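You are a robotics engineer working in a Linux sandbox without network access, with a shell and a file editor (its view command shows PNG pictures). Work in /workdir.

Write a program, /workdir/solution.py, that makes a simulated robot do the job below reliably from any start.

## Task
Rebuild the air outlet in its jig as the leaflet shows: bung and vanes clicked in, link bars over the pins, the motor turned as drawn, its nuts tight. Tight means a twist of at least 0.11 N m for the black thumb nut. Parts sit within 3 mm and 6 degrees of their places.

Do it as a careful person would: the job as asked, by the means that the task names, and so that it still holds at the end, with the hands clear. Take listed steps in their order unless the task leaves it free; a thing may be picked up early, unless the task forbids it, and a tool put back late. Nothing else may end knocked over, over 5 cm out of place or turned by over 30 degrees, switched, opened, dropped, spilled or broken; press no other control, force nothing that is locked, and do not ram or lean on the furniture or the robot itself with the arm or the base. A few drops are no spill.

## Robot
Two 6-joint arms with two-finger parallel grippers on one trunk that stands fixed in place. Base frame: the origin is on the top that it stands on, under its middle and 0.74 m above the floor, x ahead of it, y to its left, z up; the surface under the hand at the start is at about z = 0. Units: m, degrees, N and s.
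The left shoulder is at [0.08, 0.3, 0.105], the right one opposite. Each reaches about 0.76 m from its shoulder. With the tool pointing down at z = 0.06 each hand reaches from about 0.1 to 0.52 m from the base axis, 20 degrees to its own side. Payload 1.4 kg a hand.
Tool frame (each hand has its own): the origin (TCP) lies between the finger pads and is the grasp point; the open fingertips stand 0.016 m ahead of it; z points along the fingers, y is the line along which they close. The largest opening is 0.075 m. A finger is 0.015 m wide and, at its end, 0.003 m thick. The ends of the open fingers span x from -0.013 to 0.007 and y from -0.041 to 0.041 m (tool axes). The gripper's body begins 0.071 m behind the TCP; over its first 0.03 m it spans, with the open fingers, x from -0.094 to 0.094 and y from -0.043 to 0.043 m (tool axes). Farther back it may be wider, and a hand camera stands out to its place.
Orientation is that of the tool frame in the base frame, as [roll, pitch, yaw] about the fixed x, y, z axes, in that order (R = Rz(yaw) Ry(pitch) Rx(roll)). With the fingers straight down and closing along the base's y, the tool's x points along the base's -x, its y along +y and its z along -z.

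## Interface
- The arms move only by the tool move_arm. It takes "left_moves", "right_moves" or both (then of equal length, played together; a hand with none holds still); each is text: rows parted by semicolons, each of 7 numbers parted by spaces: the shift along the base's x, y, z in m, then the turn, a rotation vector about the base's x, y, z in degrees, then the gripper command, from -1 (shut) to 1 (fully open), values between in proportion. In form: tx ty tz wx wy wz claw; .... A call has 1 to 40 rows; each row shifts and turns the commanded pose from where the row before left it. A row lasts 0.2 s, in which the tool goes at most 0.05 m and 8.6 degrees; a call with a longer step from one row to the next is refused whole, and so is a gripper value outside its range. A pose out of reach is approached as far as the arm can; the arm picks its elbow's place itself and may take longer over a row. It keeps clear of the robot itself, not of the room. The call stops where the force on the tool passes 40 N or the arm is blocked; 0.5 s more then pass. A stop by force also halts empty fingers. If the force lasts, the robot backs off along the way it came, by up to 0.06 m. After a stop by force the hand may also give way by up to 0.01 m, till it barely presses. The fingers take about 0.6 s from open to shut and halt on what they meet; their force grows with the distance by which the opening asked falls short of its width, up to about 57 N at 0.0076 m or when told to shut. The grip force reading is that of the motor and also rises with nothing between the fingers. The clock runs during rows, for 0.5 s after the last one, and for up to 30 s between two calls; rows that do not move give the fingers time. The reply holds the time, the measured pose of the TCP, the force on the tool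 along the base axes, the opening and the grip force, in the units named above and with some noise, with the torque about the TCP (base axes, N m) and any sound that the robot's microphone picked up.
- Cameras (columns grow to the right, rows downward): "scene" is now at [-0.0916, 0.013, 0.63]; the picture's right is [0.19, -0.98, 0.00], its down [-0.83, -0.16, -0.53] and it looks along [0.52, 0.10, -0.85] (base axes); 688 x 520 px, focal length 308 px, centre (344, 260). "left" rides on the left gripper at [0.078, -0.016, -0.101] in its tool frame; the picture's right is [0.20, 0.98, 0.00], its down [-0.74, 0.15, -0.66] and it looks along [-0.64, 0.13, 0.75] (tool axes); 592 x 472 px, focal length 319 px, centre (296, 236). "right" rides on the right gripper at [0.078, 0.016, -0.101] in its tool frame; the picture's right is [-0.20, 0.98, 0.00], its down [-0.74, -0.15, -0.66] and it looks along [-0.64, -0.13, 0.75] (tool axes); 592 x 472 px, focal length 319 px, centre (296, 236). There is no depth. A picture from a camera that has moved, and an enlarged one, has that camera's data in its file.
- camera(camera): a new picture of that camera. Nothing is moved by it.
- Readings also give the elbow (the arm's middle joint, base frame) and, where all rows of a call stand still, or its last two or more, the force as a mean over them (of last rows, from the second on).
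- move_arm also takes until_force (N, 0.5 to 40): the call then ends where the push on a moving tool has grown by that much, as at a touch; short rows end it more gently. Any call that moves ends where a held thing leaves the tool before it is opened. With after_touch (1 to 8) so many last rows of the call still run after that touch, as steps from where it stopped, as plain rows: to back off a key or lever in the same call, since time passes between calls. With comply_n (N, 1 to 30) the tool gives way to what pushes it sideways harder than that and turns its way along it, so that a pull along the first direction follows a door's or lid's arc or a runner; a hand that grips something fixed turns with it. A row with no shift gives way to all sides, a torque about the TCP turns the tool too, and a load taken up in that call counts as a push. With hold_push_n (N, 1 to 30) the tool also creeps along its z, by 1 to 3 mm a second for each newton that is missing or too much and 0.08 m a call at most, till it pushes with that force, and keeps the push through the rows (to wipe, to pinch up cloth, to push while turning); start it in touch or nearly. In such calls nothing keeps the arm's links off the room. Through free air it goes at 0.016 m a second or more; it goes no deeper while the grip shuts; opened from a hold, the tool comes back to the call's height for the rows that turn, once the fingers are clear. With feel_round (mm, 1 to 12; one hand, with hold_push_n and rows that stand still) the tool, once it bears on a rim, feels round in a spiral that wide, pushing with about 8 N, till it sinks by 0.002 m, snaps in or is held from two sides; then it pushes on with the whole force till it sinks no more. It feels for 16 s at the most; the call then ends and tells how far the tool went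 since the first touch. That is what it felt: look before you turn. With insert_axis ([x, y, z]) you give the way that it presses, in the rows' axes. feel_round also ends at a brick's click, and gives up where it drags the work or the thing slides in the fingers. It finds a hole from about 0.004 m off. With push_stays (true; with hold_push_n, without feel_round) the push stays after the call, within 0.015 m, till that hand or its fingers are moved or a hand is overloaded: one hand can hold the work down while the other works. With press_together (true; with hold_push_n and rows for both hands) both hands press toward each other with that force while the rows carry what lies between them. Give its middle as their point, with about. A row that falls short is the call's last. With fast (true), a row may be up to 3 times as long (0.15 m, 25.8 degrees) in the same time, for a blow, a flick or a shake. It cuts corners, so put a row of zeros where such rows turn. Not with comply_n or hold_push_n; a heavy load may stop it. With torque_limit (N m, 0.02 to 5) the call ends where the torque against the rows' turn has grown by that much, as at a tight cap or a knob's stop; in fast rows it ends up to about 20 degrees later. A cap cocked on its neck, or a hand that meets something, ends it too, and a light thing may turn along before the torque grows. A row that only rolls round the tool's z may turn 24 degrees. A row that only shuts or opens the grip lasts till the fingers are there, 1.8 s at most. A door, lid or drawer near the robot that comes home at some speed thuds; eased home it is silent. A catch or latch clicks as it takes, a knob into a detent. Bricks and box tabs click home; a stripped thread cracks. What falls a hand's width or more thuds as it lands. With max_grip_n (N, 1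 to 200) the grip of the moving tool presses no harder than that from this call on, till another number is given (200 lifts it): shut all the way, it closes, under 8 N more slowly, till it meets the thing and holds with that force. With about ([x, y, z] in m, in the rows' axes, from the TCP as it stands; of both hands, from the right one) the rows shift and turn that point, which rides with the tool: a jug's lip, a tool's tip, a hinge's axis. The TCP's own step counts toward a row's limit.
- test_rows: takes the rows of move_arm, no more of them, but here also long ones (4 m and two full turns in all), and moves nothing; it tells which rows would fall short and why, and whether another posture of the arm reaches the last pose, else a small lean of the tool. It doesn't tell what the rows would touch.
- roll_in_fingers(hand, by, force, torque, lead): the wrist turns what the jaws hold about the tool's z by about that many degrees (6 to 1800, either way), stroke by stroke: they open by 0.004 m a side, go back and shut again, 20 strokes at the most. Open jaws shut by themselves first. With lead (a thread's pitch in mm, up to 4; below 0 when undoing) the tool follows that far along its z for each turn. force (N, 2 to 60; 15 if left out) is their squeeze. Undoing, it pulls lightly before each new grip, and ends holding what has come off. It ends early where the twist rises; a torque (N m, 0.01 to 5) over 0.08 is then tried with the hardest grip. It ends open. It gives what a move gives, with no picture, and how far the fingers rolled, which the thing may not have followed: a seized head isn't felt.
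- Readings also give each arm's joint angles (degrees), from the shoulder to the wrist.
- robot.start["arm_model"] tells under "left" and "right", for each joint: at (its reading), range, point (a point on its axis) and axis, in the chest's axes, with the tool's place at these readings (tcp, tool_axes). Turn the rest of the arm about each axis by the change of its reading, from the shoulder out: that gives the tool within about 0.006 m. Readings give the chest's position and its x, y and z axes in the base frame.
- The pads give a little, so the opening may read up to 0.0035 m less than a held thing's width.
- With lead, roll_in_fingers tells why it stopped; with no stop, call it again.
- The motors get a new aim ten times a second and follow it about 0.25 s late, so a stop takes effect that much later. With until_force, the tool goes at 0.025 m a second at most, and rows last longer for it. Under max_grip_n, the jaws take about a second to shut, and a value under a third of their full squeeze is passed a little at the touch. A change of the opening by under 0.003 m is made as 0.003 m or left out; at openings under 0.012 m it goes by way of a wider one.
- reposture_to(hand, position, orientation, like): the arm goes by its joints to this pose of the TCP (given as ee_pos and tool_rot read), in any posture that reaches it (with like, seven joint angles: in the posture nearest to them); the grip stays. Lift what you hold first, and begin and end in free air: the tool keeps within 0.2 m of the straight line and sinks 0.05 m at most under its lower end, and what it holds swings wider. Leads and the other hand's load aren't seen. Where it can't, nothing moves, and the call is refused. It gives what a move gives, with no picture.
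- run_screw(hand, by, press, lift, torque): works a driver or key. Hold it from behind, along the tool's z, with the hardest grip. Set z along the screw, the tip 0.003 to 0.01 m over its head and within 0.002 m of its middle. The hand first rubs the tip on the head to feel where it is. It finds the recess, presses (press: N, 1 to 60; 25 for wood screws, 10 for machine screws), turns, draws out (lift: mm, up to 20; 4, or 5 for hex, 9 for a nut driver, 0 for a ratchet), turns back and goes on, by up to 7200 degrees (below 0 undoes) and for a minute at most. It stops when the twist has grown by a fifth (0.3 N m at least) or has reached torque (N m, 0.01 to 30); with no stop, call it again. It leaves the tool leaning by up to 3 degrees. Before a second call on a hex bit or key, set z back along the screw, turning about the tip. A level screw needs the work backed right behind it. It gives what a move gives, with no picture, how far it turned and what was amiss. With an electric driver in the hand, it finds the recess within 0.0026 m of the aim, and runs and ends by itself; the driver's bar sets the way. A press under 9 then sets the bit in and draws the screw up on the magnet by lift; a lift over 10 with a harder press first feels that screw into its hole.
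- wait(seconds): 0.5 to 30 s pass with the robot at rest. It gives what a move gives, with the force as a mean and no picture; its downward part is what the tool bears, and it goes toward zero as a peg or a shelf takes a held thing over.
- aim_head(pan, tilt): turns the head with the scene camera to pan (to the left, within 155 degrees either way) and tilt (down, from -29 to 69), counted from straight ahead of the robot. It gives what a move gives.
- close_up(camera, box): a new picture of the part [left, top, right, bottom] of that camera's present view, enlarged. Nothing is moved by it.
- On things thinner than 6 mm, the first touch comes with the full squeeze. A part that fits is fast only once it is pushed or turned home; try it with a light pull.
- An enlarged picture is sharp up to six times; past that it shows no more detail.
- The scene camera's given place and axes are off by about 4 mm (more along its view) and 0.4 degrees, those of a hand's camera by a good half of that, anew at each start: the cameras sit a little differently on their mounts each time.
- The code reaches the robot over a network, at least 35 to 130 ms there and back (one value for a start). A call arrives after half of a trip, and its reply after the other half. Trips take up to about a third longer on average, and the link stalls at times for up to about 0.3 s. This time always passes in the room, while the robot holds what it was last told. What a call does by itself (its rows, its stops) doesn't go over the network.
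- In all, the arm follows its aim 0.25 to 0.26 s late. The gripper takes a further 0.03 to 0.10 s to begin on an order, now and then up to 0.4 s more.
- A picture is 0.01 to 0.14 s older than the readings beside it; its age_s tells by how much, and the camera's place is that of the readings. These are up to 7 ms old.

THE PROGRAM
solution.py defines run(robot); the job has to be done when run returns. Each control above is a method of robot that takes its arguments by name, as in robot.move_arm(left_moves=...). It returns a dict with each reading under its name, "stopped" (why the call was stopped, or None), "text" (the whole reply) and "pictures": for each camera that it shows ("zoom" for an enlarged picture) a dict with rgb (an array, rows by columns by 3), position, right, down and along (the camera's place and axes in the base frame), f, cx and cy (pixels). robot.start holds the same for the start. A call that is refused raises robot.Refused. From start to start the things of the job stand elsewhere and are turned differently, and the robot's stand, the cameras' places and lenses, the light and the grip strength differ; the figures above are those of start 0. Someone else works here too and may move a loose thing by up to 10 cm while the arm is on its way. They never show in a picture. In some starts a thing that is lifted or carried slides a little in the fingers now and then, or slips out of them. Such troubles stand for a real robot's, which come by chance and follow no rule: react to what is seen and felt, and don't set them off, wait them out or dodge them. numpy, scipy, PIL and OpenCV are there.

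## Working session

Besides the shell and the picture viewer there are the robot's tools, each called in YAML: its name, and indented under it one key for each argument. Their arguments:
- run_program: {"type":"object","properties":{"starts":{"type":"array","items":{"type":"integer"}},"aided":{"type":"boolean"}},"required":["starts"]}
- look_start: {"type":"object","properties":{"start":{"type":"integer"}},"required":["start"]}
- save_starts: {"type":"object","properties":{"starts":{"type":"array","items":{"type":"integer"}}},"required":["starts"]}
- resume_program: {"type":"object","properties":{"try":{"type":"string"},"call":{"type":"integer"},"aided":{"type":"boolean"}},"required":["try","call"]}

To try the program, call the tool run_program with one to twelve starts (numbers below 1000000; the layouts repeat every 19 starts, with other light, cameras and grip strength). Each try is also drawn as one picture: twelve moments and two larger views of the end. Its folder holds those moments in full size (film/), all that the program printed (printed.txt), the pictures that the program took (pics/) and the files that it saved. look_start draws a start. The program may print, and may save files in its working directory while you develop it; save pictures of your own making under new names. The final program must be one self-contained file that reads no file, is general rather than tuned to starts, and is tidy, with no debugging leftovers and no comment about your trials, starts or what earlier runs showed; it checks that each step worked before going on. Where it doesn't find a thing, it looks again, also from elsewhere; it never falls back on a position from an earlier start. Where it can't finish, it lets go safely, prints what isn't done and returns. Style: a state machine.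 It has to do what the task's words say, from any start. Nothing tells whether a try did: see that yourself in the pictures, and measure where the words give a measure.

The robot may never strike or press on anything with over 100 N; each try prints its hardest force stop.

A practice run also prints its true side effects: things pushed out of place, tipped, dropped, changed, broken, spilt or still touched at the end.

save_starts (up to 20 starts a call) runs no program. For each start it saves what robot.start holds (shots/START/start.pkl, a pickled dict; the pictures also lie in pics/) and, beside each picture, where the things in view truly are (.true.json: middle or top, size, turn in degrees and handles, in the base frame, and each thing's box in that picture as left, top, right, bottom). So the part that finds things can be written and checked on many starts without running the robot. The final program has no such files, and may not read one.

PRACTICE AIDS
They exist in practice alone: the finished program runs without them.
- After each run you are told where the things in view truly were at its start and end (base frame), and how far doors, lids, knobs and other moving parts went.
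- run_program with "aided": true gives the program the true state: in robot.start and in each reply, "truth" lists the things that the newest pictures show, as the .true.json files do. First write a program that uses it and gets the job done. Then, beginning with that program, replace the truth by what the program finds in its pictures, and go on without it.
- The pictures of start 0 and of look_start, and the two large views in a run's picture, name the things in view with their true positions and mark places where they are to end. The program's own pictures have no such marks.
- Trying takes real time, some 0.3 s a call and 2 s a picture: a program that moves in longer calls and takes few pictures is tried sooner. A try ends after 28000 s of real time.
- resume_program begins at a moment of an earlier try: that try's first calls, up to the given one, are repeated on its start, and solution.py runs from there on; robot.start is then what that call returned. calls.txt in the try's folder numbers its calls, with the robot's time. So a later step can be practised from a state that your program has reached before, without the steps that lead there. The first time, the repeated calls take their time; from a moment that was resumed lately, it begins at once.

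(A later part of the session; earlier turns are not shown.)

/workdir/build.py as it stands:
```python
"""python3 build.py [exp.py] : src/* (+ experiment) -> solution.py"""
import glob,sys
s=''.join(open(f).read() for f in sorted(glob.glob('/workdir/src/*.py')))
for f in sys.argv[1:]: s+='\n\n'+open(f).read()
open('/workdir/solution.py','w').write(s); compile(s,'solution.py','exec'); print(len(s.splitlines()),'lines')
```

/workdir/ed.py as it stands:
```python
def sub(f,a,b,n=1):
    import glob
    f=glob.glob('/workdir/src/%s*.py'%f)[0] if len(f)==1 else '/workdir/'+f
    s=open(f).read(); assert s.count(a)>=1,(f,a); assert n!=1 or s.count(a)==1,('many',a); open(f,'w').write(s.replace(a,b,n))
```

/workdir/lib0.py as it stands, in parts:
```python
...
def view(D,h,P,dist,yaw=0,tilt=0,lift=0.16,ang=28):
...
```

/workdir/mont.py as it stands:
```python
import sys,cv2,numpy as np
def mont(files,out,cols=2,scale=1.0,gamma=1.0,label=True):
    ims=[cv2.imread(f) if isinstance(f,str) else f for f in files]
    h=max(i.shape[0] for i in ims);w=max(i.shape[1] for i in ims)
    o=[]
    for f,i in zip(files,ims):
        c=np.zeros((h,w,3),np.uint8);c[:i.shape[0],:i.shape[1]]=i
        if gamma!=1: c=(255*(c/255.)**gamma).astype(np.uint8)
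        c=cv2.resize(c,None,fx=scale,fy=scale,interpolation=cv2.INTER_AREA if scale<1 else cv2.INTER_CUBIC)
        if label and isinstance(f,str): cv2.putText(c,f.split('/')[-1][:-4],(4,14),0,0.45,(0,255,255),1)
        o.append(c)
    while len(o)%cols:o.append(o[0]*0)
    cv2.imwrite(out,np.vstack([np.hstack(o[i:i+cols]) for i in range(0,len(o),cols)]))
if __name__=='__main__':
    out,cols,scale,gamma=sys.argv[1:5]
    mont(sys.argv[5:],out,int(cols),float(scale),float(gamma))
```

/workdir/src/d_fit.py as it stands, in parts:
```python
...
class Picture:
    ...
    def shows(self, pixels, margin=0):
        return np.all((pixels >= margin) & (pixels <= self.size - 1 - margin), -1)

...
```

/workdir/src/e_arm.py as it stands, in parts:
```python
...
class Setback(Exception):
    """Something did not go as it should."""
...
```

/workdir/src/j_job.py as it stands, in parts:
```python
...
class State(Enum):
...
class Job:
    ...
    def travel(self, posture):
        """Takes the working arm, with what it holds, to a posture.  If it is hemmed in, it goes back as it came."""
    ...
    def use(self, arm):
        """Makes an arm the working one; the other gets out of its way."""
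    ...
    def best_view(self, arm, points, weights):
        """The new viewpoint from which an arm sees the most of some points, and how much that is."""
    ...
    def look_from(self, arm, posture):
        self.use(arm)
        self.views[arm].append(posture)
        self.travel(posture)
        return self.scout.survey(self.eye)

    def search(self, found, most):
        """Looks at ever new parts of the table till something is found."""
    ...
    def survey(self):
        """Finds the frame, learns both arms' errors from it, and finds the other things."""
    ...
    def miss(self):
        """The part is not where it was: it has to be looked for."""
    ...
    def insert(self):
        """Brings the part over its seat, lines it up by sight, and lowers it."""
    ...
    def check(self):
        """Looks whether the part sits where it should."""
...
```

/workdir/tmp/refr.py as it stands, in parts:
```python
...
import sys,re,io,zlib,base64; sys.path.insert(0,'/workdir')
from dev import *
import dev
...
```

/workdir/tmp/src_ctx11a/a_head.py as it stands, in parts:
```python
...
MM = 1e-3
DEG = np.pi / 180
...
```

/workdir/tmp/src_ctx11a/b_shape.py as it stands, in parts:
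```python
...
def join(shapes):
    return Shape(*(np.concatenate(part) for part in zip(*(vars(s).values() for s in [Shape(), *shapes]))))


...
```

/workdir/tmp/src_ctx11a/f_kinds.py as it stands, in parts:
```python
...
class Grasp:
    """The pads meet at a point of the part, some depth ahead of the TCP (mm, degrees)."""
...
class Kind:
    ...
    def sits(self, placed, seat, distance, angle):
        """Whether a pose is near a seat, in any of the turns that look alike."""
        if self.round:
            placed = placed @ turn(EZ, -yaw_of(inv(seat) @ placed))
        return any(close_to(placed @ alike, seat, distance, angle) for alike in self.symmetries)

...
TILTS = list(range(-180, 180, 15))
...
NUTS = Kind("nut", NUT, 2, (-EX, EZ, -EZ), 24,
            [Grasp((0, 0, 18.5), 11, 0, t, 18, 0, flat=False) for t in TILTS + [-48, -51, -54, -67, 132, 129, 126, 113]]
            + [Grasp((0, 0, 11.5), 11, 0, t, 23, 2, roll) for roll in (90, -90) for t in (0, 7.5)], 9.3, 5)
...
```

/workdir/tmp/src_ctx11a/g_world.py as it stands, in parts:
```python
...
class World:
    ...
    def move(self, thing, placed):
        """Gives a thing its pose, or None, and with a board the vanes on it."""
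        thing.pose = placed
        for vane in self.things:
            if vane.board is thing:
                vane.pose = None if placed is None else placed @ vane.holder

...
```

```bash
cd /workdir; grep -l . runs/02[3-9]*/printed.txt runs/03*/printed.txt | wc -l; grep -H "left the tool\|slipped" runs/*/printed.txt | grep -v ", wind" | cut -c1-100; grep -B12 -A3 "SETBACK" runs/031_start46/log.txt | cut -c1-170
```

```text
44
runs/023_start26/printed.txt:motor, insert: stopped in row 5 (right hand): the held thing left the t
runs/031_start46/printed.txt:nut 1, insert: stopped in row 24 (right hand): the held thing left the 
runs/031_start55/printed.txt:nut 2, set_down: stopped in row 26 (right hand): the held thing left th
 373 nut 1 release t712 real805 right off [-0.3 -0.7 -1.9] [-0.   0.2 -0.1] F[-0.4 -0.1  5.9] gap 16.6
 375       steer [ 0.1 -1.2 -8. ] F[ 0.4  0.4 -3.3] gap 35.5
 375 nut 1 plan t715 real808 right F[ 0.4  0.4 -3.3] gap 35.5
 375   move right final cost 2.4 to [ 349.3 -168.2   25.9] lean 39>51
 375 nut 1 pick t715 real808 right F[ 0.4  0.4 -3.3] gap 35.5
 379    fit nut OK sup 0.82 n90 col 0.48 sh 1.00 at [164.1 115.    7.6] yaw -176 up -0.03 moved [-1.  -4.9 -4.1  0.2 -1.5 -0.1] n096
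 380       steer [-0.4 -0.1 -1.1] F[-1.   3.1  1.4] gap 35.5
 381    fit nut OK sup 0.77 n119 col 0.45 sh 1.00 at [161.7 116.6   8.7] yaw 2 up 0.01 moved [ 1.   1.5  2.4 -0.1  0.8  0. ] n097
 382       steer [-0.8 -0.4 -0.4] F[-1.9  0.   5.1] gap 35.5
 384       steer [-0.1  0.5 -6.5] off [-176.2  286.5   -3.7] [-80.5 -61.5  81. ] F[-1.5  0.7 -2.6] gap 16.3
 384 nut 1 insert t735 real828 right off [-176.2  286.5   -3.7] [-80.5 -61.5  81. ] F[-1.5  0.7 -2.6] gap 16.3
 385    !! thud stopped in row 24 (right hand): the held thing left the tool; the commanded pose is now the measured one
 386   SETBACK Stopped('stopped in row 24 (right hand): the held thing left the tool; the commanded pose is now the measured one')
 386 nut 1 recover t742 real836 right off [ 86.9 229.6 322.7] [-16.5 -54.7   7.1] F[-0.5  0.5 -0.2] gap 0.0
 387 nut 1 choose t743 real837 right F[-0.9 -0.8 -1.9] gap 20.0
 387 nut 1 plan t743 real837 right F[-0.9 -0.8 -1.9] gap 20.0
```

```bash
cd /workdir; cat > tmp/sl.py <<'E'
import sys,re,glob
import numpy as np
for run in sorted(sum((glob.glob('runs/%s_*/log.txt'%a) for a in sys.argv[1:]),[])):
    out=[];n=0
    for l in open(run):
        m=re.match(r'\s*(\d+) (\S.*?) (\w+) t(\d+) real\d+ (\w+)',l)
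        if m: name,state,t=m.group(2),m.group(3),m.group(4)
        m=re.search(r'held .* shift \[(.*?)\] \[(.*?)\]',l)
        if m:
            v=np.array(m.group(1).split(),float); w=np.array(m.group(2).split(),float)
            if np.linalg.norm(v)>3.3: out.append('%s t%s %s r%.0f'%(name,t,np.round(v).astype(int),np.linalg.norm(w)))
        if 'left the tool' in l and 'SETBACK' in l and state!='wind': out.append('%s t%s OUT'%(name,t))
    if out: print(run[5:16],' | '.join(out))
E
python3 tmp/sl.py 023 027 031
```

```text
023_start21 vane 4 t418 [ 2  0 -4] r2
023_start23 nut 1 t812 [ 2  4 -6] r6
023_start26 motor t756 OUT
023_start28 drain bung t204 [1 3 2] r1 | link bar 2 t714 [ 0 11 11] r1
023_start30 motor t1562 [3 2 1] r18
023_start31 nut 1 t753 [-1 -1 -3] r3 | nut 2 t1082 [-1  1  3] r5
023_start32 vane 2 t191 [ 0  0 -4] r0 | vane 7 t395 [-3  0 -2] r2
027_start34 vane 7 t431 [-2  0 -5] r1 | nut 2 t964 [ 0  0 -3] r2
027_start38 vane 2 t213 [ 0  0 -3] r0
027_start40 nut 1 t676 [ 0 -1 -6] r2
027_start41 link bar 2 t539 [0 2 3] r4 | nut 1 t681 [ 0 -1 -4] r2
027_start44 link bar 2 t595 [0 3 6] r2
031_start46 link bar 1 t530 [ 0  1 12] r2 | link bar 2 t577 [0 3 5] r2 | nut 1 t735 OUT
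031_start47 drain bung t93 [ 2 10  2] r10
031_start49 vane 4 t385 [-1  0 -5] r0
031_start51 vane 2 t211 [ -1   0 -10] r2 | vane 3 t250 [-1  0 -5] r0 | vane 4 t296 [-4  0 -2] r1 | nut 1 t822 [-1 -1 -6] r0
031_start53 nut 1 t636 [-1 -1 -4] r2
031_start54 nut 2 t997 [ 0 -2 -4] r3
031_start55 vane 5 t350 [-1  0 -3] r0 | vane 7 t437 [ 0  0 -6] r0 | nut 2 t1019 OUT
031_start56 vane 8 t464 [-1  0 -7] r1
```

```bash
cd /workdir; cat > tmp/e3.py <<'E'
import sys; sys.path.insert(0,'.')
from ed import sub
sub('j','''    def look_from(self, arm, posture):
        self.use(arm)
        self.views[arm].append(posture)
        self.travel(posture)
        return self.scout.survey(self.eye)
''','''    def look_over(self, arms, points, weights=None):
        """Looks at some points from the best new viewpoint of any of some arms.  Tells whether the frame shows."""
        views = [(*self.best_view(arm, points, np.ones(len(points)) if weights is None else weights), arm)
                 for arm in arms]
        _, posture, arm = max(views, key=lambda view: view[0] * (1 + (view[2] is self.arm)))
        self.use(arm)
        self.views[arm].append(posture)
        self.travel(posture)
        return self.scout.survey(self.eye)
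''')
sub('j','''            worth, posture, arm = max(((*self.best_view(arm, world.CELLS[cells], world.interest[cells]), arm)
                                       for arm in self.arms), key=lambda view: view[0] * (1 + (view[2] is self.arm)))
            self.look_from(arm, posture)
''','''            self.look_over(self.arms, world.CELLS[cells], world.interest[cells])
''')
sub('j','''            framed = (self.look_from(arm, self.best_view(arm, marks, np.ones(len(marks)))[1]) for _ in range(7))
''','''            framed = (self.look_over([arm], marks) for _ in range(7))
''')
sub('j','''        """Looks for the part where it may be, then everywhere."""''','''        """Looks for the part where it may be, then everywhere, and at last in its seat."""''')
sub('j','''        if not self.search(lambda: thing.pose is not None, 6):
            world.interest[:], thing.strayed = 1, True
            self.scout.survey(self.scene)
            if not self.search(lambda: thing.pose is not None, 12):
                raise Setback("it is not found")
        return State.PLAN
''','''        if self.search(lambda: thing.pose is not None, 6):
            return State.PLAN
        world.interest[:], thing.strayed = 1, True
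        self.scout.survey(self.scene)
        if self.search(lambda: thing.pose is not None, 12):
            return State.PLAN
        if not thing.board:
            self.look_over(self.arms, self.seat[None, :3, 3])
            thing.pose = self.seat
            if self.scout.check(self.eye, thing, 0.04, 2, 2, 4, 3, 3, 3):
                return State.PLAN
            thing.pose = None
        raise Setback("it is not found")
''')
sub('j','''        """Looks whether the part sits where it should."""
        step, thing, seat = self.step, self.step.thing, self.move.put
        clicked = step.kind.clicks and self.arm.clicked
        for margin in (0.025, 0.07):
            seen = self.scout.check(self.eye, thing, margin, 1, 1, 2, 1.5, 1.5, 1.5)
            if seen and step.kind.sits(thing.pose, seat, np.array([3, 3, 5.5 if step.kind is NUTS else 3]) * MM, 6 * DEG):
                break
        else:
            thing.fitted = clicked
            if not clicked and not seen:
                return self.miss()
            if not clicked:
                raise Setback("it does not sit in its place")
            print("%s: it clicked in, but the picture does not bear that out" % step.name)
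        if step.kind is NUTS:
''','''        """Looks whether the part sits where it should; if that isn't plain, also from elsewhere."""
        step, thing, seat = self.step, self.step.thing, self.move.put
        clicked, seen = step.kind.clicks and self.arm.clicked, False
        leeway = np.array([3, 3, 5.5 if step.kind is NUTS else 3]) * MM
        for margin, elsewhere in ((0.025, False), (0.07, False), (0.04, True)):
            if elsewhere:
                self.look_over([self.arm], seat[None, :3, 3])
            if self.scout.check(self.eye, thing, margin, 1, 1, 2, 1.5, 1.5, 1.5):
                seen = True
                if step.kind.sits(thing.pose, seat, leeway, 6 * DEG):
                    break
        else:
            if clicked:
                print("%s: it clicked in, but the pictures do not bear that out" % step.name)
            elif seen:
                thing.fitted = False
                raise Setback("it does not sit in its place")
            elif step.kind is not NUTS:
                return self.miss()
        if step.kind is NUTS:
''')
sub('f','''             [Grasp((0, 0, 21), 11, 0, t, 16, abs(t - 7.5) / 30, flat=False) for t in TILTS], 10.6, 33, True)''',
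'''             [Grasp((0, 0, 21 + 2 * abs(np.sin(t * DEG))), 11, 0, t, 16, abs(t - 7.5) / 30, flat=False) for t in TILTS],
             10.6, 33, True)''')
E
python3 tmp/e3.py; grep -n "link bar 1 pick" -A26 runs/031_start46/log.txt | cut -c1-170
```

```text
360: 276 link bar 1 pick t504 real589 right F[ 0.6 -0.7 -2.5] gap 34.4
361- 280    fit link bar OK sup 0.82 n191 col 0.94 sh 0.95 at [228.4 430.   15.7] yaw 160 up 0.97 moved [ 0.2  0.6 -7.2  2.8 -2.8  0.2] n072
362- 281       steer [-0.3 -0.4 -0.3] F[0.  0.  1.8] gap 34.4
363- 282    fit link bar OK sup 0.80 n200 col 0.90 sh 0.93 at [227.1 431.6  13.8] yaw 160 up 0.95 moved [ 1.5 -1.3 -2.2 -1.5 -3.7  0.2] n073
364- 283       steer [ 0.4 -1.3  2.8] F[-2.  -0.7  6.2] gap 34.4
365- 284       steer [-1.7  1.  -2.6] F[-0.2  0.7 -1.6] gap 34.4
366- 285       steer [0.5 0.4 3.1] F[1.3 0.  7.5] gap 34.4
367- 286       steer [-1.1 -0.1 -1.3] F[ 0.4  1.2 -3.1] gap 34.4
368- 287       steer [ 0.4 -0.   2.7] F[ 1.6 -1.1  9. ] gap 34.4
369- 289       steer [-0.3 -0.6 -0.5] off [-111.2  312.8  -32.2] [ 24.2  -2.9 158.2] F[-0.1 -0.7 -2.8] gap 11.1
370- 289 link bar 1 insert t530 real612 left off [-111.2  312.8  -32.2] [ 24.2  -2.9 158.2] F[-0.1 -0.7 -2.8] gap 11.1
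371- 291    frame True 0.95 n211 tcp moved [ 0.7 -0.4  0.1] [ 0.  -0.1  0. ] 
372- 291    held 0.76/0.53 0.93/0.64 0.94/0.64 shift [ 0.1  0.7 11.5] [-1.3 -1.2  0.1] n074
373- 292       steer [ 2.9 -0.3 -4.4] off [ 3.  -0.3 13.6] [-0.1 -0.8  0.3] F[ 1.  -0.2  1.6] gap 11.1
374- 293    frame True 0.94 n203 tcp moved [-0.5  0.2  0.2] [ 0.   0.1 -0. ] 
375- 293    held 0.95/0.64 0.96/0.63 shift [0.  0.  0.1] [ 0.1 -0.4 -0. ] n075
376- 294       steer [ 0.6  0.1 -0.6] off [ 0.6  0.2 26.4] [ 0.2 -0.3  0.2] F[-3.2  2.5 -2.2] gap 11.1
377- 295       steer [ 1.7 -1.5 -1.4] off [ 1.8 -1.5 16.6] [-0.4 -0.5 -0. ] F[0.9 0.  2. ] gap 11.1
378- 296       steer [-0.2 -0.2  0.5] off [-0.2 -0.2 27.5] [ 0.1  0.1 -0. ] F[-2.5  1.8 -2.2] gap 11.1
379- 297       steer [-0.3  0.2 -0.8] off [-0.3  0.2 17.2] [-0. -0. -0.] F[-0.7 -0.5  1.6] gap 11.1
380- 298       steer [0.2 0.1 2.1] off [0.2 0.1 4.1] [-0.1 -0.2 -0. ] F[0.1 0.  1.9] gap 11.1
381- 299       press 4 off [0.1 0.1 3.3] [-0.1 -0.2 -0. ] F[-1.   0.9  1.4] gap 11.1
382- 299 link bar 1 press t552 real641 left off [0.1 0.1 3.3] [-0.1 -0.2 -0. ] F[-1.   0.9  1.4] gap 11.1
383- 300       press 5 off [0.2 0.2 0.4] [-0.2 -0.2 -0. ] F[-0.8 -0.5  5.1] gap 11.1
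384- 301       press 0 off [-0.1  0.4  0.5] [-0.1 -0.2 -0. ] F[-1.1  1.4  0.4] gap 11.1
385- 301 link bar 1 release t555 real645 left off [-0.1  0.4  0.5] [-0.1 -0.2 -0. ] F[-1.1  1.4  0.4] gap 11.1
386- 303       steer [ 0.5  0.7 -2.2] F[-0.6 -0.5 -1.6] gap 34.0
```

```bash
cd /workdir; grep -n "fit link bar" runs/031_start46/log.txt | head -8 | cut -c1-170; for r in runs/031_start* runs/027_start*; do echo -n "${r: -2}: "; grep -A4 "link bar . pick" $r/log.txt | grep "fit link bar" | sed -E 's/.*sup ([0-9.]+) .*at \[ *([-0-9.]+) +([-0-9.]+) +([-0-9.]+) *\].*up ([-0-9.]+).*/\1:z\4,u\5/' | tr '\n' ' '; echo; done; python3 mont.py tmp/m.png 2 1 1 runs/031_start46/n072.jpg runs/031_start46/n073.jpg
```

```text
11:   8    fit link bar NO sup 0.83 n114 col 0.88 sh 1.00 at [277.8 413.9  21.1] yaw 160 up 1.00 moved [-2.   0.6  0.1 -0.6 -1.6 -0.5] n009
12:   8    fit link bar OK sup 0.99 n127 col 0.97 sh 1.00 at [277.6 413.9  21.2] yaw 160 up 0.99 moved [-1.3  0.7  0.2 -0.7 -7.4 -0.6] n010
13:   9    fit link bar NO sup 0.78 n107 col 0.77 sh 0.98 at [230.9 431.7  20.6] yaw -20 up 1.00 moved [-0.8 -8.4 -0.4  0.6  0.2 -2.5] n011
14:   9    fit link bar OK sup 0.97 n123 col 0.96 sh 1.00 at [230.1 431.4  21.2] yaw 160 up 0.98 moved [ -0.8  -3.5   0.3  -0.8 -11.3  -1.1] n012
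361: 280    fit link bar OK sup 0.82 n191 col 0.94 sh 0.95 at [228.4 430.   15.7] yaw 160 up 0.97 moved [ 0.2  0.6 -7.2  2.8 -2.8  0.2] n072
363: 282    fit link bar OK sup 0.80 n200 col 0.90 sh 0.93 at [227.1 431.6  13.8] yaw 160 up 0.95 moved [ 1.5 -1.3 -2.2 -1.5 -3.7  0.2] n073
390: 304    fit link bar OK sup 1.00 n251 col 0.91 sh 1.00 at [338.2 118.   64.7] yaw 0 up 1.00 moved [-0.8  0.3 -0.3 -0.  -0.6  0.1] n077
395: 307    fit link bar OK sup 0.99 n236 col 0.95 sh 0.91 at [276.9 411.6  20.3] yaw 160 up 0.98 moved [-0.1  1.1 -2.2 -0.9 -2.6 -0. ] n078
45: 0.99:z22.1,u1.00 0.99:z22.,u1.00 1.00:z22.5,u1.00 0.87:z22.4,u1.00 
46: 0.82:z15.7,u0.97 0.80:z13.8,u0.95 0.99:z20.3,u0.98 0.83:z18.6,u0.97 
47: 1.00:z23.4,u1.00 0.99:z22.7,u1.00 0.98:z22.2,u1.00 0.93:z22.8,u1.00 
48: 1.00:z21.7,u1.00 0.99:z21.7,u1.00 0.99:z22.2,u1.00 0.85:z21.3,u1.00 
49: 0.98:z23.,u0.99 0.98:z23.,u1.00 0.95:z22.3,u1.00 0.98:z22.3,u1.00 
50: 0.98:z20.6,u0.99 0.95:z20.9,u1.00 0.97:z21.,u0.99 0.99:z22.3,u1.00 0.99:z4.2,u1.00 0.90:z3.8,u1.00 
51: 0.99:z21.1,u1.00 0.93:z20.9,u1.00 0.90:z20.9,u1.00 0.98:z21.2,u1.00 
52: 0.99:z24.,u1.00 0.94:z23.1,u1.00 0.98:z22.7,u1.00 0.91:z22.5,u1.00 
53: 1.00:z22.2,u1.00 0.98:z21.8,u1.00 0.99:z22.6,u1.00 1.00:z22.3,u1.00 
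54: 1.00:z23.2,u1.00 0.99:z22.5,u1.00 0.98:z22.7,u1.00 0.99:z22.8,u1.00 
55: 0.99:z21.9,u1.00 0.97:z21.6,u1.00 0.96:z21.7,u0.99 0.99:z21.9,u1.00 
56: 0.99:z23.7,u1.00 0.99:z23.5,u1.00 0.99:z23.9,u1.00 0.93:z24.1,u1.00 
33: 0.79:z23.2,u1.00 1.00:z23.4,u1.00 0.99:z22.2,u1.00 0.99:z22.5,u1.00 
34: 0.99:z22.5,u1.00 0.99:z21.9,u1.00 0.93:z24.6,u1.00 0.99:z22.8,u1.00 
35: 1.00:z22.8,u1.00 1.00:z23.3,u1.00 0.89:z22.6,u1.00 0.99:z22.4,u1.00 0.95:z22.2,u1.00 
36: 1.00:z23.4,u1.00 1.00:z23.3,u1.00 0.96:z23.4,u1.00 0.88:z23.3,u1.00 
37: 1.00:z22.9,u1.00 0.99:z22.2,u1.00 0.98:z22.4,u1.00 0.99:z23.7,u1.00 0.98:z23.,u1.00 
38: 0.99:z23.7,u1.00 0.98:z23.4,u1.00 0.99:z23.8,u1.00 0.96:z23.3,u1.00 
39: 0.89:z23.7,u1.00 0.99:z23.1,u1.00 0.98:z22.6,u1.00 0.94:z23.,u1.00 
40: 0.95:z22.2,u1.00 1.00:z22.6,u1.00 0.98:z22.7,u1.00 0.98:z22.7,u1.00 
41: 0.99:z23.3,u1.00 0.99:z23.4,u1.00 0.94:z22.,u0.99 0.85:z20.5,u0.97 
42: 0.97:z19.5,u1.00 0.99:z19.8,u1.00 0.98:z22.5,u1.00 0.99:z21.6,u1.00 
43: 1.00:z23.7,u1.00 0.99:z23.1,u1.00 1.00:z23.2,u1.00 0.99:z22.8,u1.00 
44: 1.00:z21.2,u1.00 1.00:z22.8,u1.00 0.89:z21.4,u1.00 0.98:z21.,u0.99 0.97:z20.4,u0.98 0.82:z18.2,u0.96 
```

View /workdir/tmp/m.png

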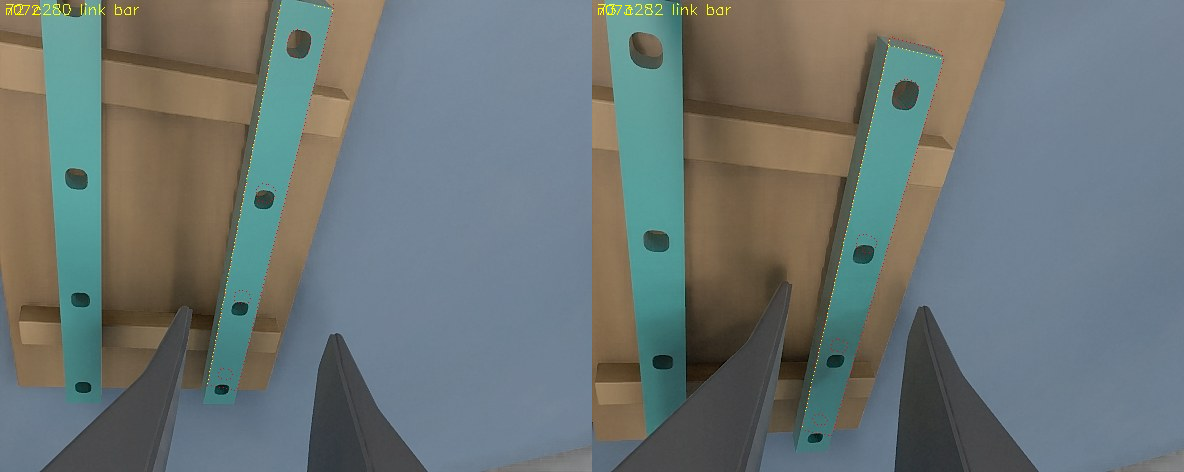

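```bash
cd /workdir; cat > tmp/e4.py <<'E'
import sys; sys.path.insert(0,'.')
from ed import sub
sub('f','''    that it is pushed home with (N).  plain: the share of its outline that a good view shows.
    """
''','''    that it is pushed home with (N).  plain: the share of its outline that a good view shows.
    askew: by how many degrees it may seem to lean when it lies flat.
    """
''')
sub('f','''                 plain=0.76):''','''                 plain=0.76, askew=6):''')
sub('f','''        self.grasps, self.entry, self.round = list(grasps), entry * MM, turns > 2
''','''        self.grasps, self.entry, self.round, self.askew = list(grasps), entry * MM, turns > 2, askew * DEG
''')
sub('f','if up[2] > np.cos(6 * DEG):','if up[2] > np.cos(self.askew):')
sub('f','14, 13, plain=0.92)','14, 13, plain=0.92, askew=20)')
E
python3 tmp/e4.py; grep -B14 -A22 "SETBACK" runs/031_start47/log.txt | cut -c1-170 | grep -v "press "; echo ======; grep -B6 -A12 "no hand" runs/031_start48/log.txt | cut -c1-170
```

```text
  43   move right final cost 4.9 to [304.3 212.4  10.4] lean 30>30
  43 drain bung pick t67 real129 right F[-0.8  0.8 -2. ] gap 74.9
  46    fit bung OK sup 0.95 n166 col 0.96 sh 1.00 at [ 572.4 -257.1   12.1] yaw 12 up 1.00 moved [ 2.1 -2.8 -0.9 -0.3  0.4  2.5] n024
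  47       steer [0.1 0.4 0.4] F[-1.7  0.1  1.6] gap 34.1
  48    fit bung OK sup 0.93 n208 col 0.95 sh 1.00 at [ 571.9 -257.    12. ] yaw 10 up 1.00 moved [-0.5  0.2 -0.1 -0.2  0.3  0.1] n025
  49       steer [-2.  -0.9 -2.3] F[-4.3 -0.3 -0.2] gap 34.1
  50       steer [  0.7  -0.1 -10.2] F[ 5.3  1.1 -0.6] gap 34.1
  51       steer [-0.1 -0.8  2. ] F[-3.7  0.3 -0.4] gap 34.1
  52       steer [ 0.7 -0.1 -2.5] F[4.7 0.9 0. ] gap 34.1
  53       steer [-1.2 -0.9 -2.2] F[-5.  -0.3  0.1] gap 34.1
  55       steer [-0.9  0.  -2.6] off [ 266.7 -470.3    6. ] [ -0.3   0.4 -64.8] F[ 0.  -0.8 -2.3] gap 14.6
  55 drain bung insert t93 real148 right off [ 266.7 -470.3    6. ] [ -0.3   0.4 -64.8] F[ 0.  -0.8 -2.3] gap 14.6
  58    frame True 0.94 n129 tcp moved [-0.6 -0.5 -0.2] [-0.  -0.4  0.1] 
  58    held 0.48/0.81 0.90/0.83 0.88/0.83 shift [ 2.3 10.   2.1] [ 0.9 -9.7 -0. ] n026
  58   SETBACK Setback('the right arm does not reach there')
  58 drain bung recover t104 real162 right off [ 8.2  5.4 27.2] [ 9.2 -2.4 -0.2] F[-2.9 -7.3 -1.7] gap 14.6
  58 drain bung plan t104 real162 right off [ 8.2  5.4 27.2] [ 9.2 -2.4 -0.2] F[-2.9 -7.3 -1.7] gap 14.6
  58   move right relay cost 2.8 to [140.  20.   0.] lean 30>30
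  58 drain bung set_down t104 real169 right off [172.4 197.8  37.6] [  9.1   5.5 -90.8] F[-2.9 -7.3 -1.7] gap 14.6
  60    frame False 0.00 n0 tcp moved [0. 0. 0.] [0. 0. 0.] n027
  60    held 0.91/0.80 0.91/0.80 0.91/0.80 shift [-0.6  0.2 -0.5] [ 0.2  0.1 -0.1] n028
  61       steer [-0.1  0.1  1.1] off [-0.2 -0.   1.1] [-0.3  0.1 -0.2] F[ 2.3 -0.1  6.8] gap 14.8
  62 drain bung release t120 real185 right off [-0.2  0.   0.9] [-0.3  0.1 -0.2] F[ 1.1  0.1 10.7] gap 14.8
  64       steer [ 0.5 -0.2  2.3] F[-0.7  0.3 -2.4] gap 33.8
  64 drain bung plan t123 real187 right F[-0.7  0.3 -2.4] gap 33.8
  64   move left final cost 0.2 to [304.3 212.4  10.4] lean 0>0
  64 drain bung pick t123 real187 right F[-0.7  0.3 -2.4] gap 33.8
  68    fit bung OK sup 0.94 n179 col 0.99 sh 1.00 at [138.9  20.3  14.3] yaw -103 up 1.00 moved [ 0.  -1.2  1.3 -0.5 -0.1  1.7] n029
  69       steer [0.3 0.1 0.2] F[-0.2 -0.7  1.8] gap 34.1
  70    fit bung OK sup 0.97 n257 col 0.99 sh 1.00 at [140.5  20.   14.3] yaw -105 up 1.00 moved [-0.1  1.5 -0.  -0.5 -0.2 -0.1] n030
  71       steer [-0.9  1.  -1. ] F[-0.7  1.2  0.6] gap 34.1
  73       steer [ 0.  -0.2 -3.2] off [-164.6 -192.     7.7] [   0.3    1.  -104.6] F[-0.3  0.6 -2. ] gap 14.6
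  73 drain bung insert t147 real211 left off [-164.6 -192.     7.7] [   0.3    1.  -104.6] F[-0.3  0.6 -2. ] gap 14.6
  75    frame True 1.00 n201 tcp moved [-1.9  0.4  0.9] [ 0.3 -0.   0.1] 
  75    held 0.82/0.90 0.82/0.90 0.84/0.90 shift [ 0.2 -0.1  0.1] [-0.3 -0.2 -0.1] n031
  76       steer [-0.4  0.1  0.1] off [-0.4  0.1 14.7] [-0.   0.   0.3] F[ 0.2 -0.2  2.9] gap 14.6
======
  62 WORLD motor (array([ 169.8, -244.5,   11. ]), 89)
  62 WORLD bung (array([827.7, 119.4,  14.1]), -177)
  62 WORLD nut (array([552.7, -89.2,   8.9]), 102)
  62 WORLD nut (array([ 464.6, -287.5,    8.9]), -166)
  63 drain bung choose t139 real175 left F[-3.5 -3.1 -2.9] gap 75.1
  63 drain bung plan t139 real175 left F[-3.5 -3.1 -2.9] gap 75.1
  63   SETBACK Setback('no hand can bring it to its place')
  63 drain bung recover t139 real176 left F[-3.5 -3.1 -2.9] gap 75.1
  63 drain bung choose t139 real176 left F[-3.5 -3.1 -2.9] gap 75.1
  63 drain bung plan t139 real176 left F[-3.5 -3.1 -2.9] gap 75.1
  63 drain bung find t139 real176 left F[-3.5 -3.1 -2.9] gap 75.1
  64    frame True 1.00 n119 tcp moved [-0.   0.  -0.1] [-0. -0.  0.] 
  64   survey left [226.6 573.4 239. ] walls [ 800. -500.  720.] lost ['bung']
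  66    frame False 0.00 n0 tcp moved [0. 0. 0.] [0. 0. 0.] n041
  66   survey left [375.2 209.8 273.5] walls [ 800. -500.  720.] lost ['bung']
  68    frame True 1.00 n75 tcp moved [ 0.2  0.3 -0.4] [ 0. -0.  0.] 
  68   survey left [374.2 393.1 235.6] walls [ 800. -500.  720.] lost ['bung']
  70    frame True 0.93 n125 tcp moved [-0.7 -0.2 -0. ] [ 0.1  0.  -0.2] 
  70   survey left [ 62.1  47.  275.8] walls [ 800. -500.  720.] lost ['bung']
--
 518       steer [-0.5 -0.  -2. ] F[-0.1  0.4 -2.4] gap 41.6
 519    frame True 0.87 n135 tcp moved [ 0.1  0.8 -0.7] [ 0.  -0.   0.1] 
 520    frame True 0.91 n292 tcp moved [-0.2 -0.   0.1] [-0.  -0.2 -0.1] 
 520    fit nut OK sup 0.92 n69 col 0.62 sh 0.98 at [349.9 -69.2  34.1] yaw -0 up 1.00 moved [-0.   0.1  0.2 -0.1  0.  -0. ] n122
 520 nut 1 choose t1110 real1325 right F[-0.1  0.4 -2.4] gap 41.6
 520 nut 2 plan t1110 real1325 right F[-0.1  0.4 -2.4] gap 41.6
 520   SETBACK Setback('no hand can bring it to its place')
 520 nut 2 recover t1110 real1326 right F[-0.1  0.4 -2.4] gap 41.6
 521       steer [ 0.1  0.6 -1.4] F[-0.8 -1.  -1.4] gap 41.6
 521 nut 2 choose t1113 real1327 right F[-0.8 -1.  -1.4] gap 41.6
 521 nut 2 plan t1113 real1327 right F[-0.8 -1.  -1.4] gap 41.6
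 521 nut 2 find t1113 real1327 right F[-0.8 -1.  -1.4] gap 41.6
 522    frame True 0.95 n157 tcp moved [-0.3  1.1  0.1] [ 0.1 -0.1  0.1] 
 522   survey right [ 380.4 -138.   210.2] walls [ 800. -500.  720.] lost ['nut']
 524    frame False 0.00 n0 tcp moved [0. 0. 0.] [0. 0. 0.] n123
 524   survey right [ 302.  -278.1  239.5] walls [ 800. -500.  720.] lost ['nut']
 525    fit nut OK sup 0.89 n99 col 0.44 sh 0.94 at [ 459.9 -278.    15.1] yaw -170 up -0.04 moved [ 6.6  2.1  6.7  5.2 -2.1 -0. ] n124
 525 nut 2 plan t1120 real1335 right F[2.7 0.1 0.2] gap 41.6
 525   move right final cost 1.6 to [295.9 -69.   25.9] lean 36>54
```

```bash
cd /workdir; sed -i 's/^from dev import \*$/from dev import */' tmp/refr.py; (timeout 500 python3 dry.py 0 13 > tmp/d1.txt 2>&1 &) ; timeout 500 python3 dry.py 10 17 2>&1 | cut -c1-600; sleep 5; cut -c1-600 tmp/d1.txt; python3 build.py exp/dbg.py
```

```text
The outlet is rebuilt.
10: vl10 c0.2 vl10 c0.2 vl10 c0.2 vl10 c0.2 vl19 c1.4 vr19 c1.9 vr14 c1.5 vr14 c1.1 | li l(185,456 l4)>(335,217 l4) c0.1 | li l(228,431 l14)>(335,51 l14) c0.5 | mo r(167,-254 l24)>(160,-41 l23) c4.8 | mo r(159,-39 l0)>(318,-75 l0) c0.1 | nu r(546,-93 l22)>(160,-41 l7) c7.9 | nu r(148,-46 l35)>(347,-81 l54) c1.5 | nu r(452,-290 l0)>(163,-46 l0) c4.7 | nu r(166,-51 l35)>(282,-70 l54) c1.5 t26 sim494 calls 262
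The outlet is rebuilt.
17: | bu r(547,-195 l14)>(157,-41 l14) c4.7 | bu l(159,-37 l14)>(302,258 l14) c0.3 vl10 c0.1 vl10 c0.1 vl10 c0.2 vl10 c0.3 vr14 c1.4 vr14 c0.9 vr10 c0.5 vr10 c0.3 | li l(198,465 l4)>(335,167 l4) c0.1 | li l(244,446 l14)>(335,1 l14) c0.7 | mo r(351,-219 l0)>(318,-125 l0) c0.1 | nu r(619,-193 l42)>(160,-40 l42) c11.9 | nu l(160,-25 l41)>(336,-123 l48) c3.7 | nu r(310,-406 l14)>(163,-146 l0) c5.3 | nu r(166,-151 l35)>(282,-120 l54) c1.5 t30 sim535 calls 281
The outlet is rebuilt.
0: | bu r(518,-312 l14)>(157,-41 l14) c3.8 | bu l(159,-37 l14)>(302,258 l14) c0.3 vl10 c0.5 vl10 c0.5 vl10 c0.6 vl14 c0.6 vr14 c1.3 vr14 c0.8 vr10 c0.5 vr10 c0.2 | li l(382,473 l4)>(335,167 l4) c0.2 | li l(427,453 l14)>(335,1 l14) c1.1 | mo r(370,-339 l0)>(318,-125 l0) c0.1 | nu r(508,-108 l14)>(156,-42 l15) c6.0 | nu r(148,-46 l35)>(345,-131 l54) c1.5 | nu r(222,-186 l36)>(282,-120 l54) c1.4 t22 sim507 calls 266
The outlet is rebuilt.
13: | bu r(330,-462 l14)>(303,105 l14) c1.1 vl10 c0.5 vl14 c0.7 vl14 c1.0 vl14 c1.4 vr10 c0.5 vr10 c0.4 vr10 c0.4 vr10 c0.5 | li l(297,289 l14)>(335,19 l14) c0.6 | li l(347,285 l4)>(157,-36 l5) c4.0 | li r(162,-43 l5)>(335,-159 l4) c0.8 | mo r(555,-484 l24)>(162,-41 l24) c5.9 | mo r(160,-39 l0)>(318,-275 l0) c0.1 | nu r(239,-359 l0)>(153,-43 l0) c4.2 | nu r(147,-46 l38)>(342,-281 l50) c1.7 t21 sim449 calls 245
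2380 lines
```

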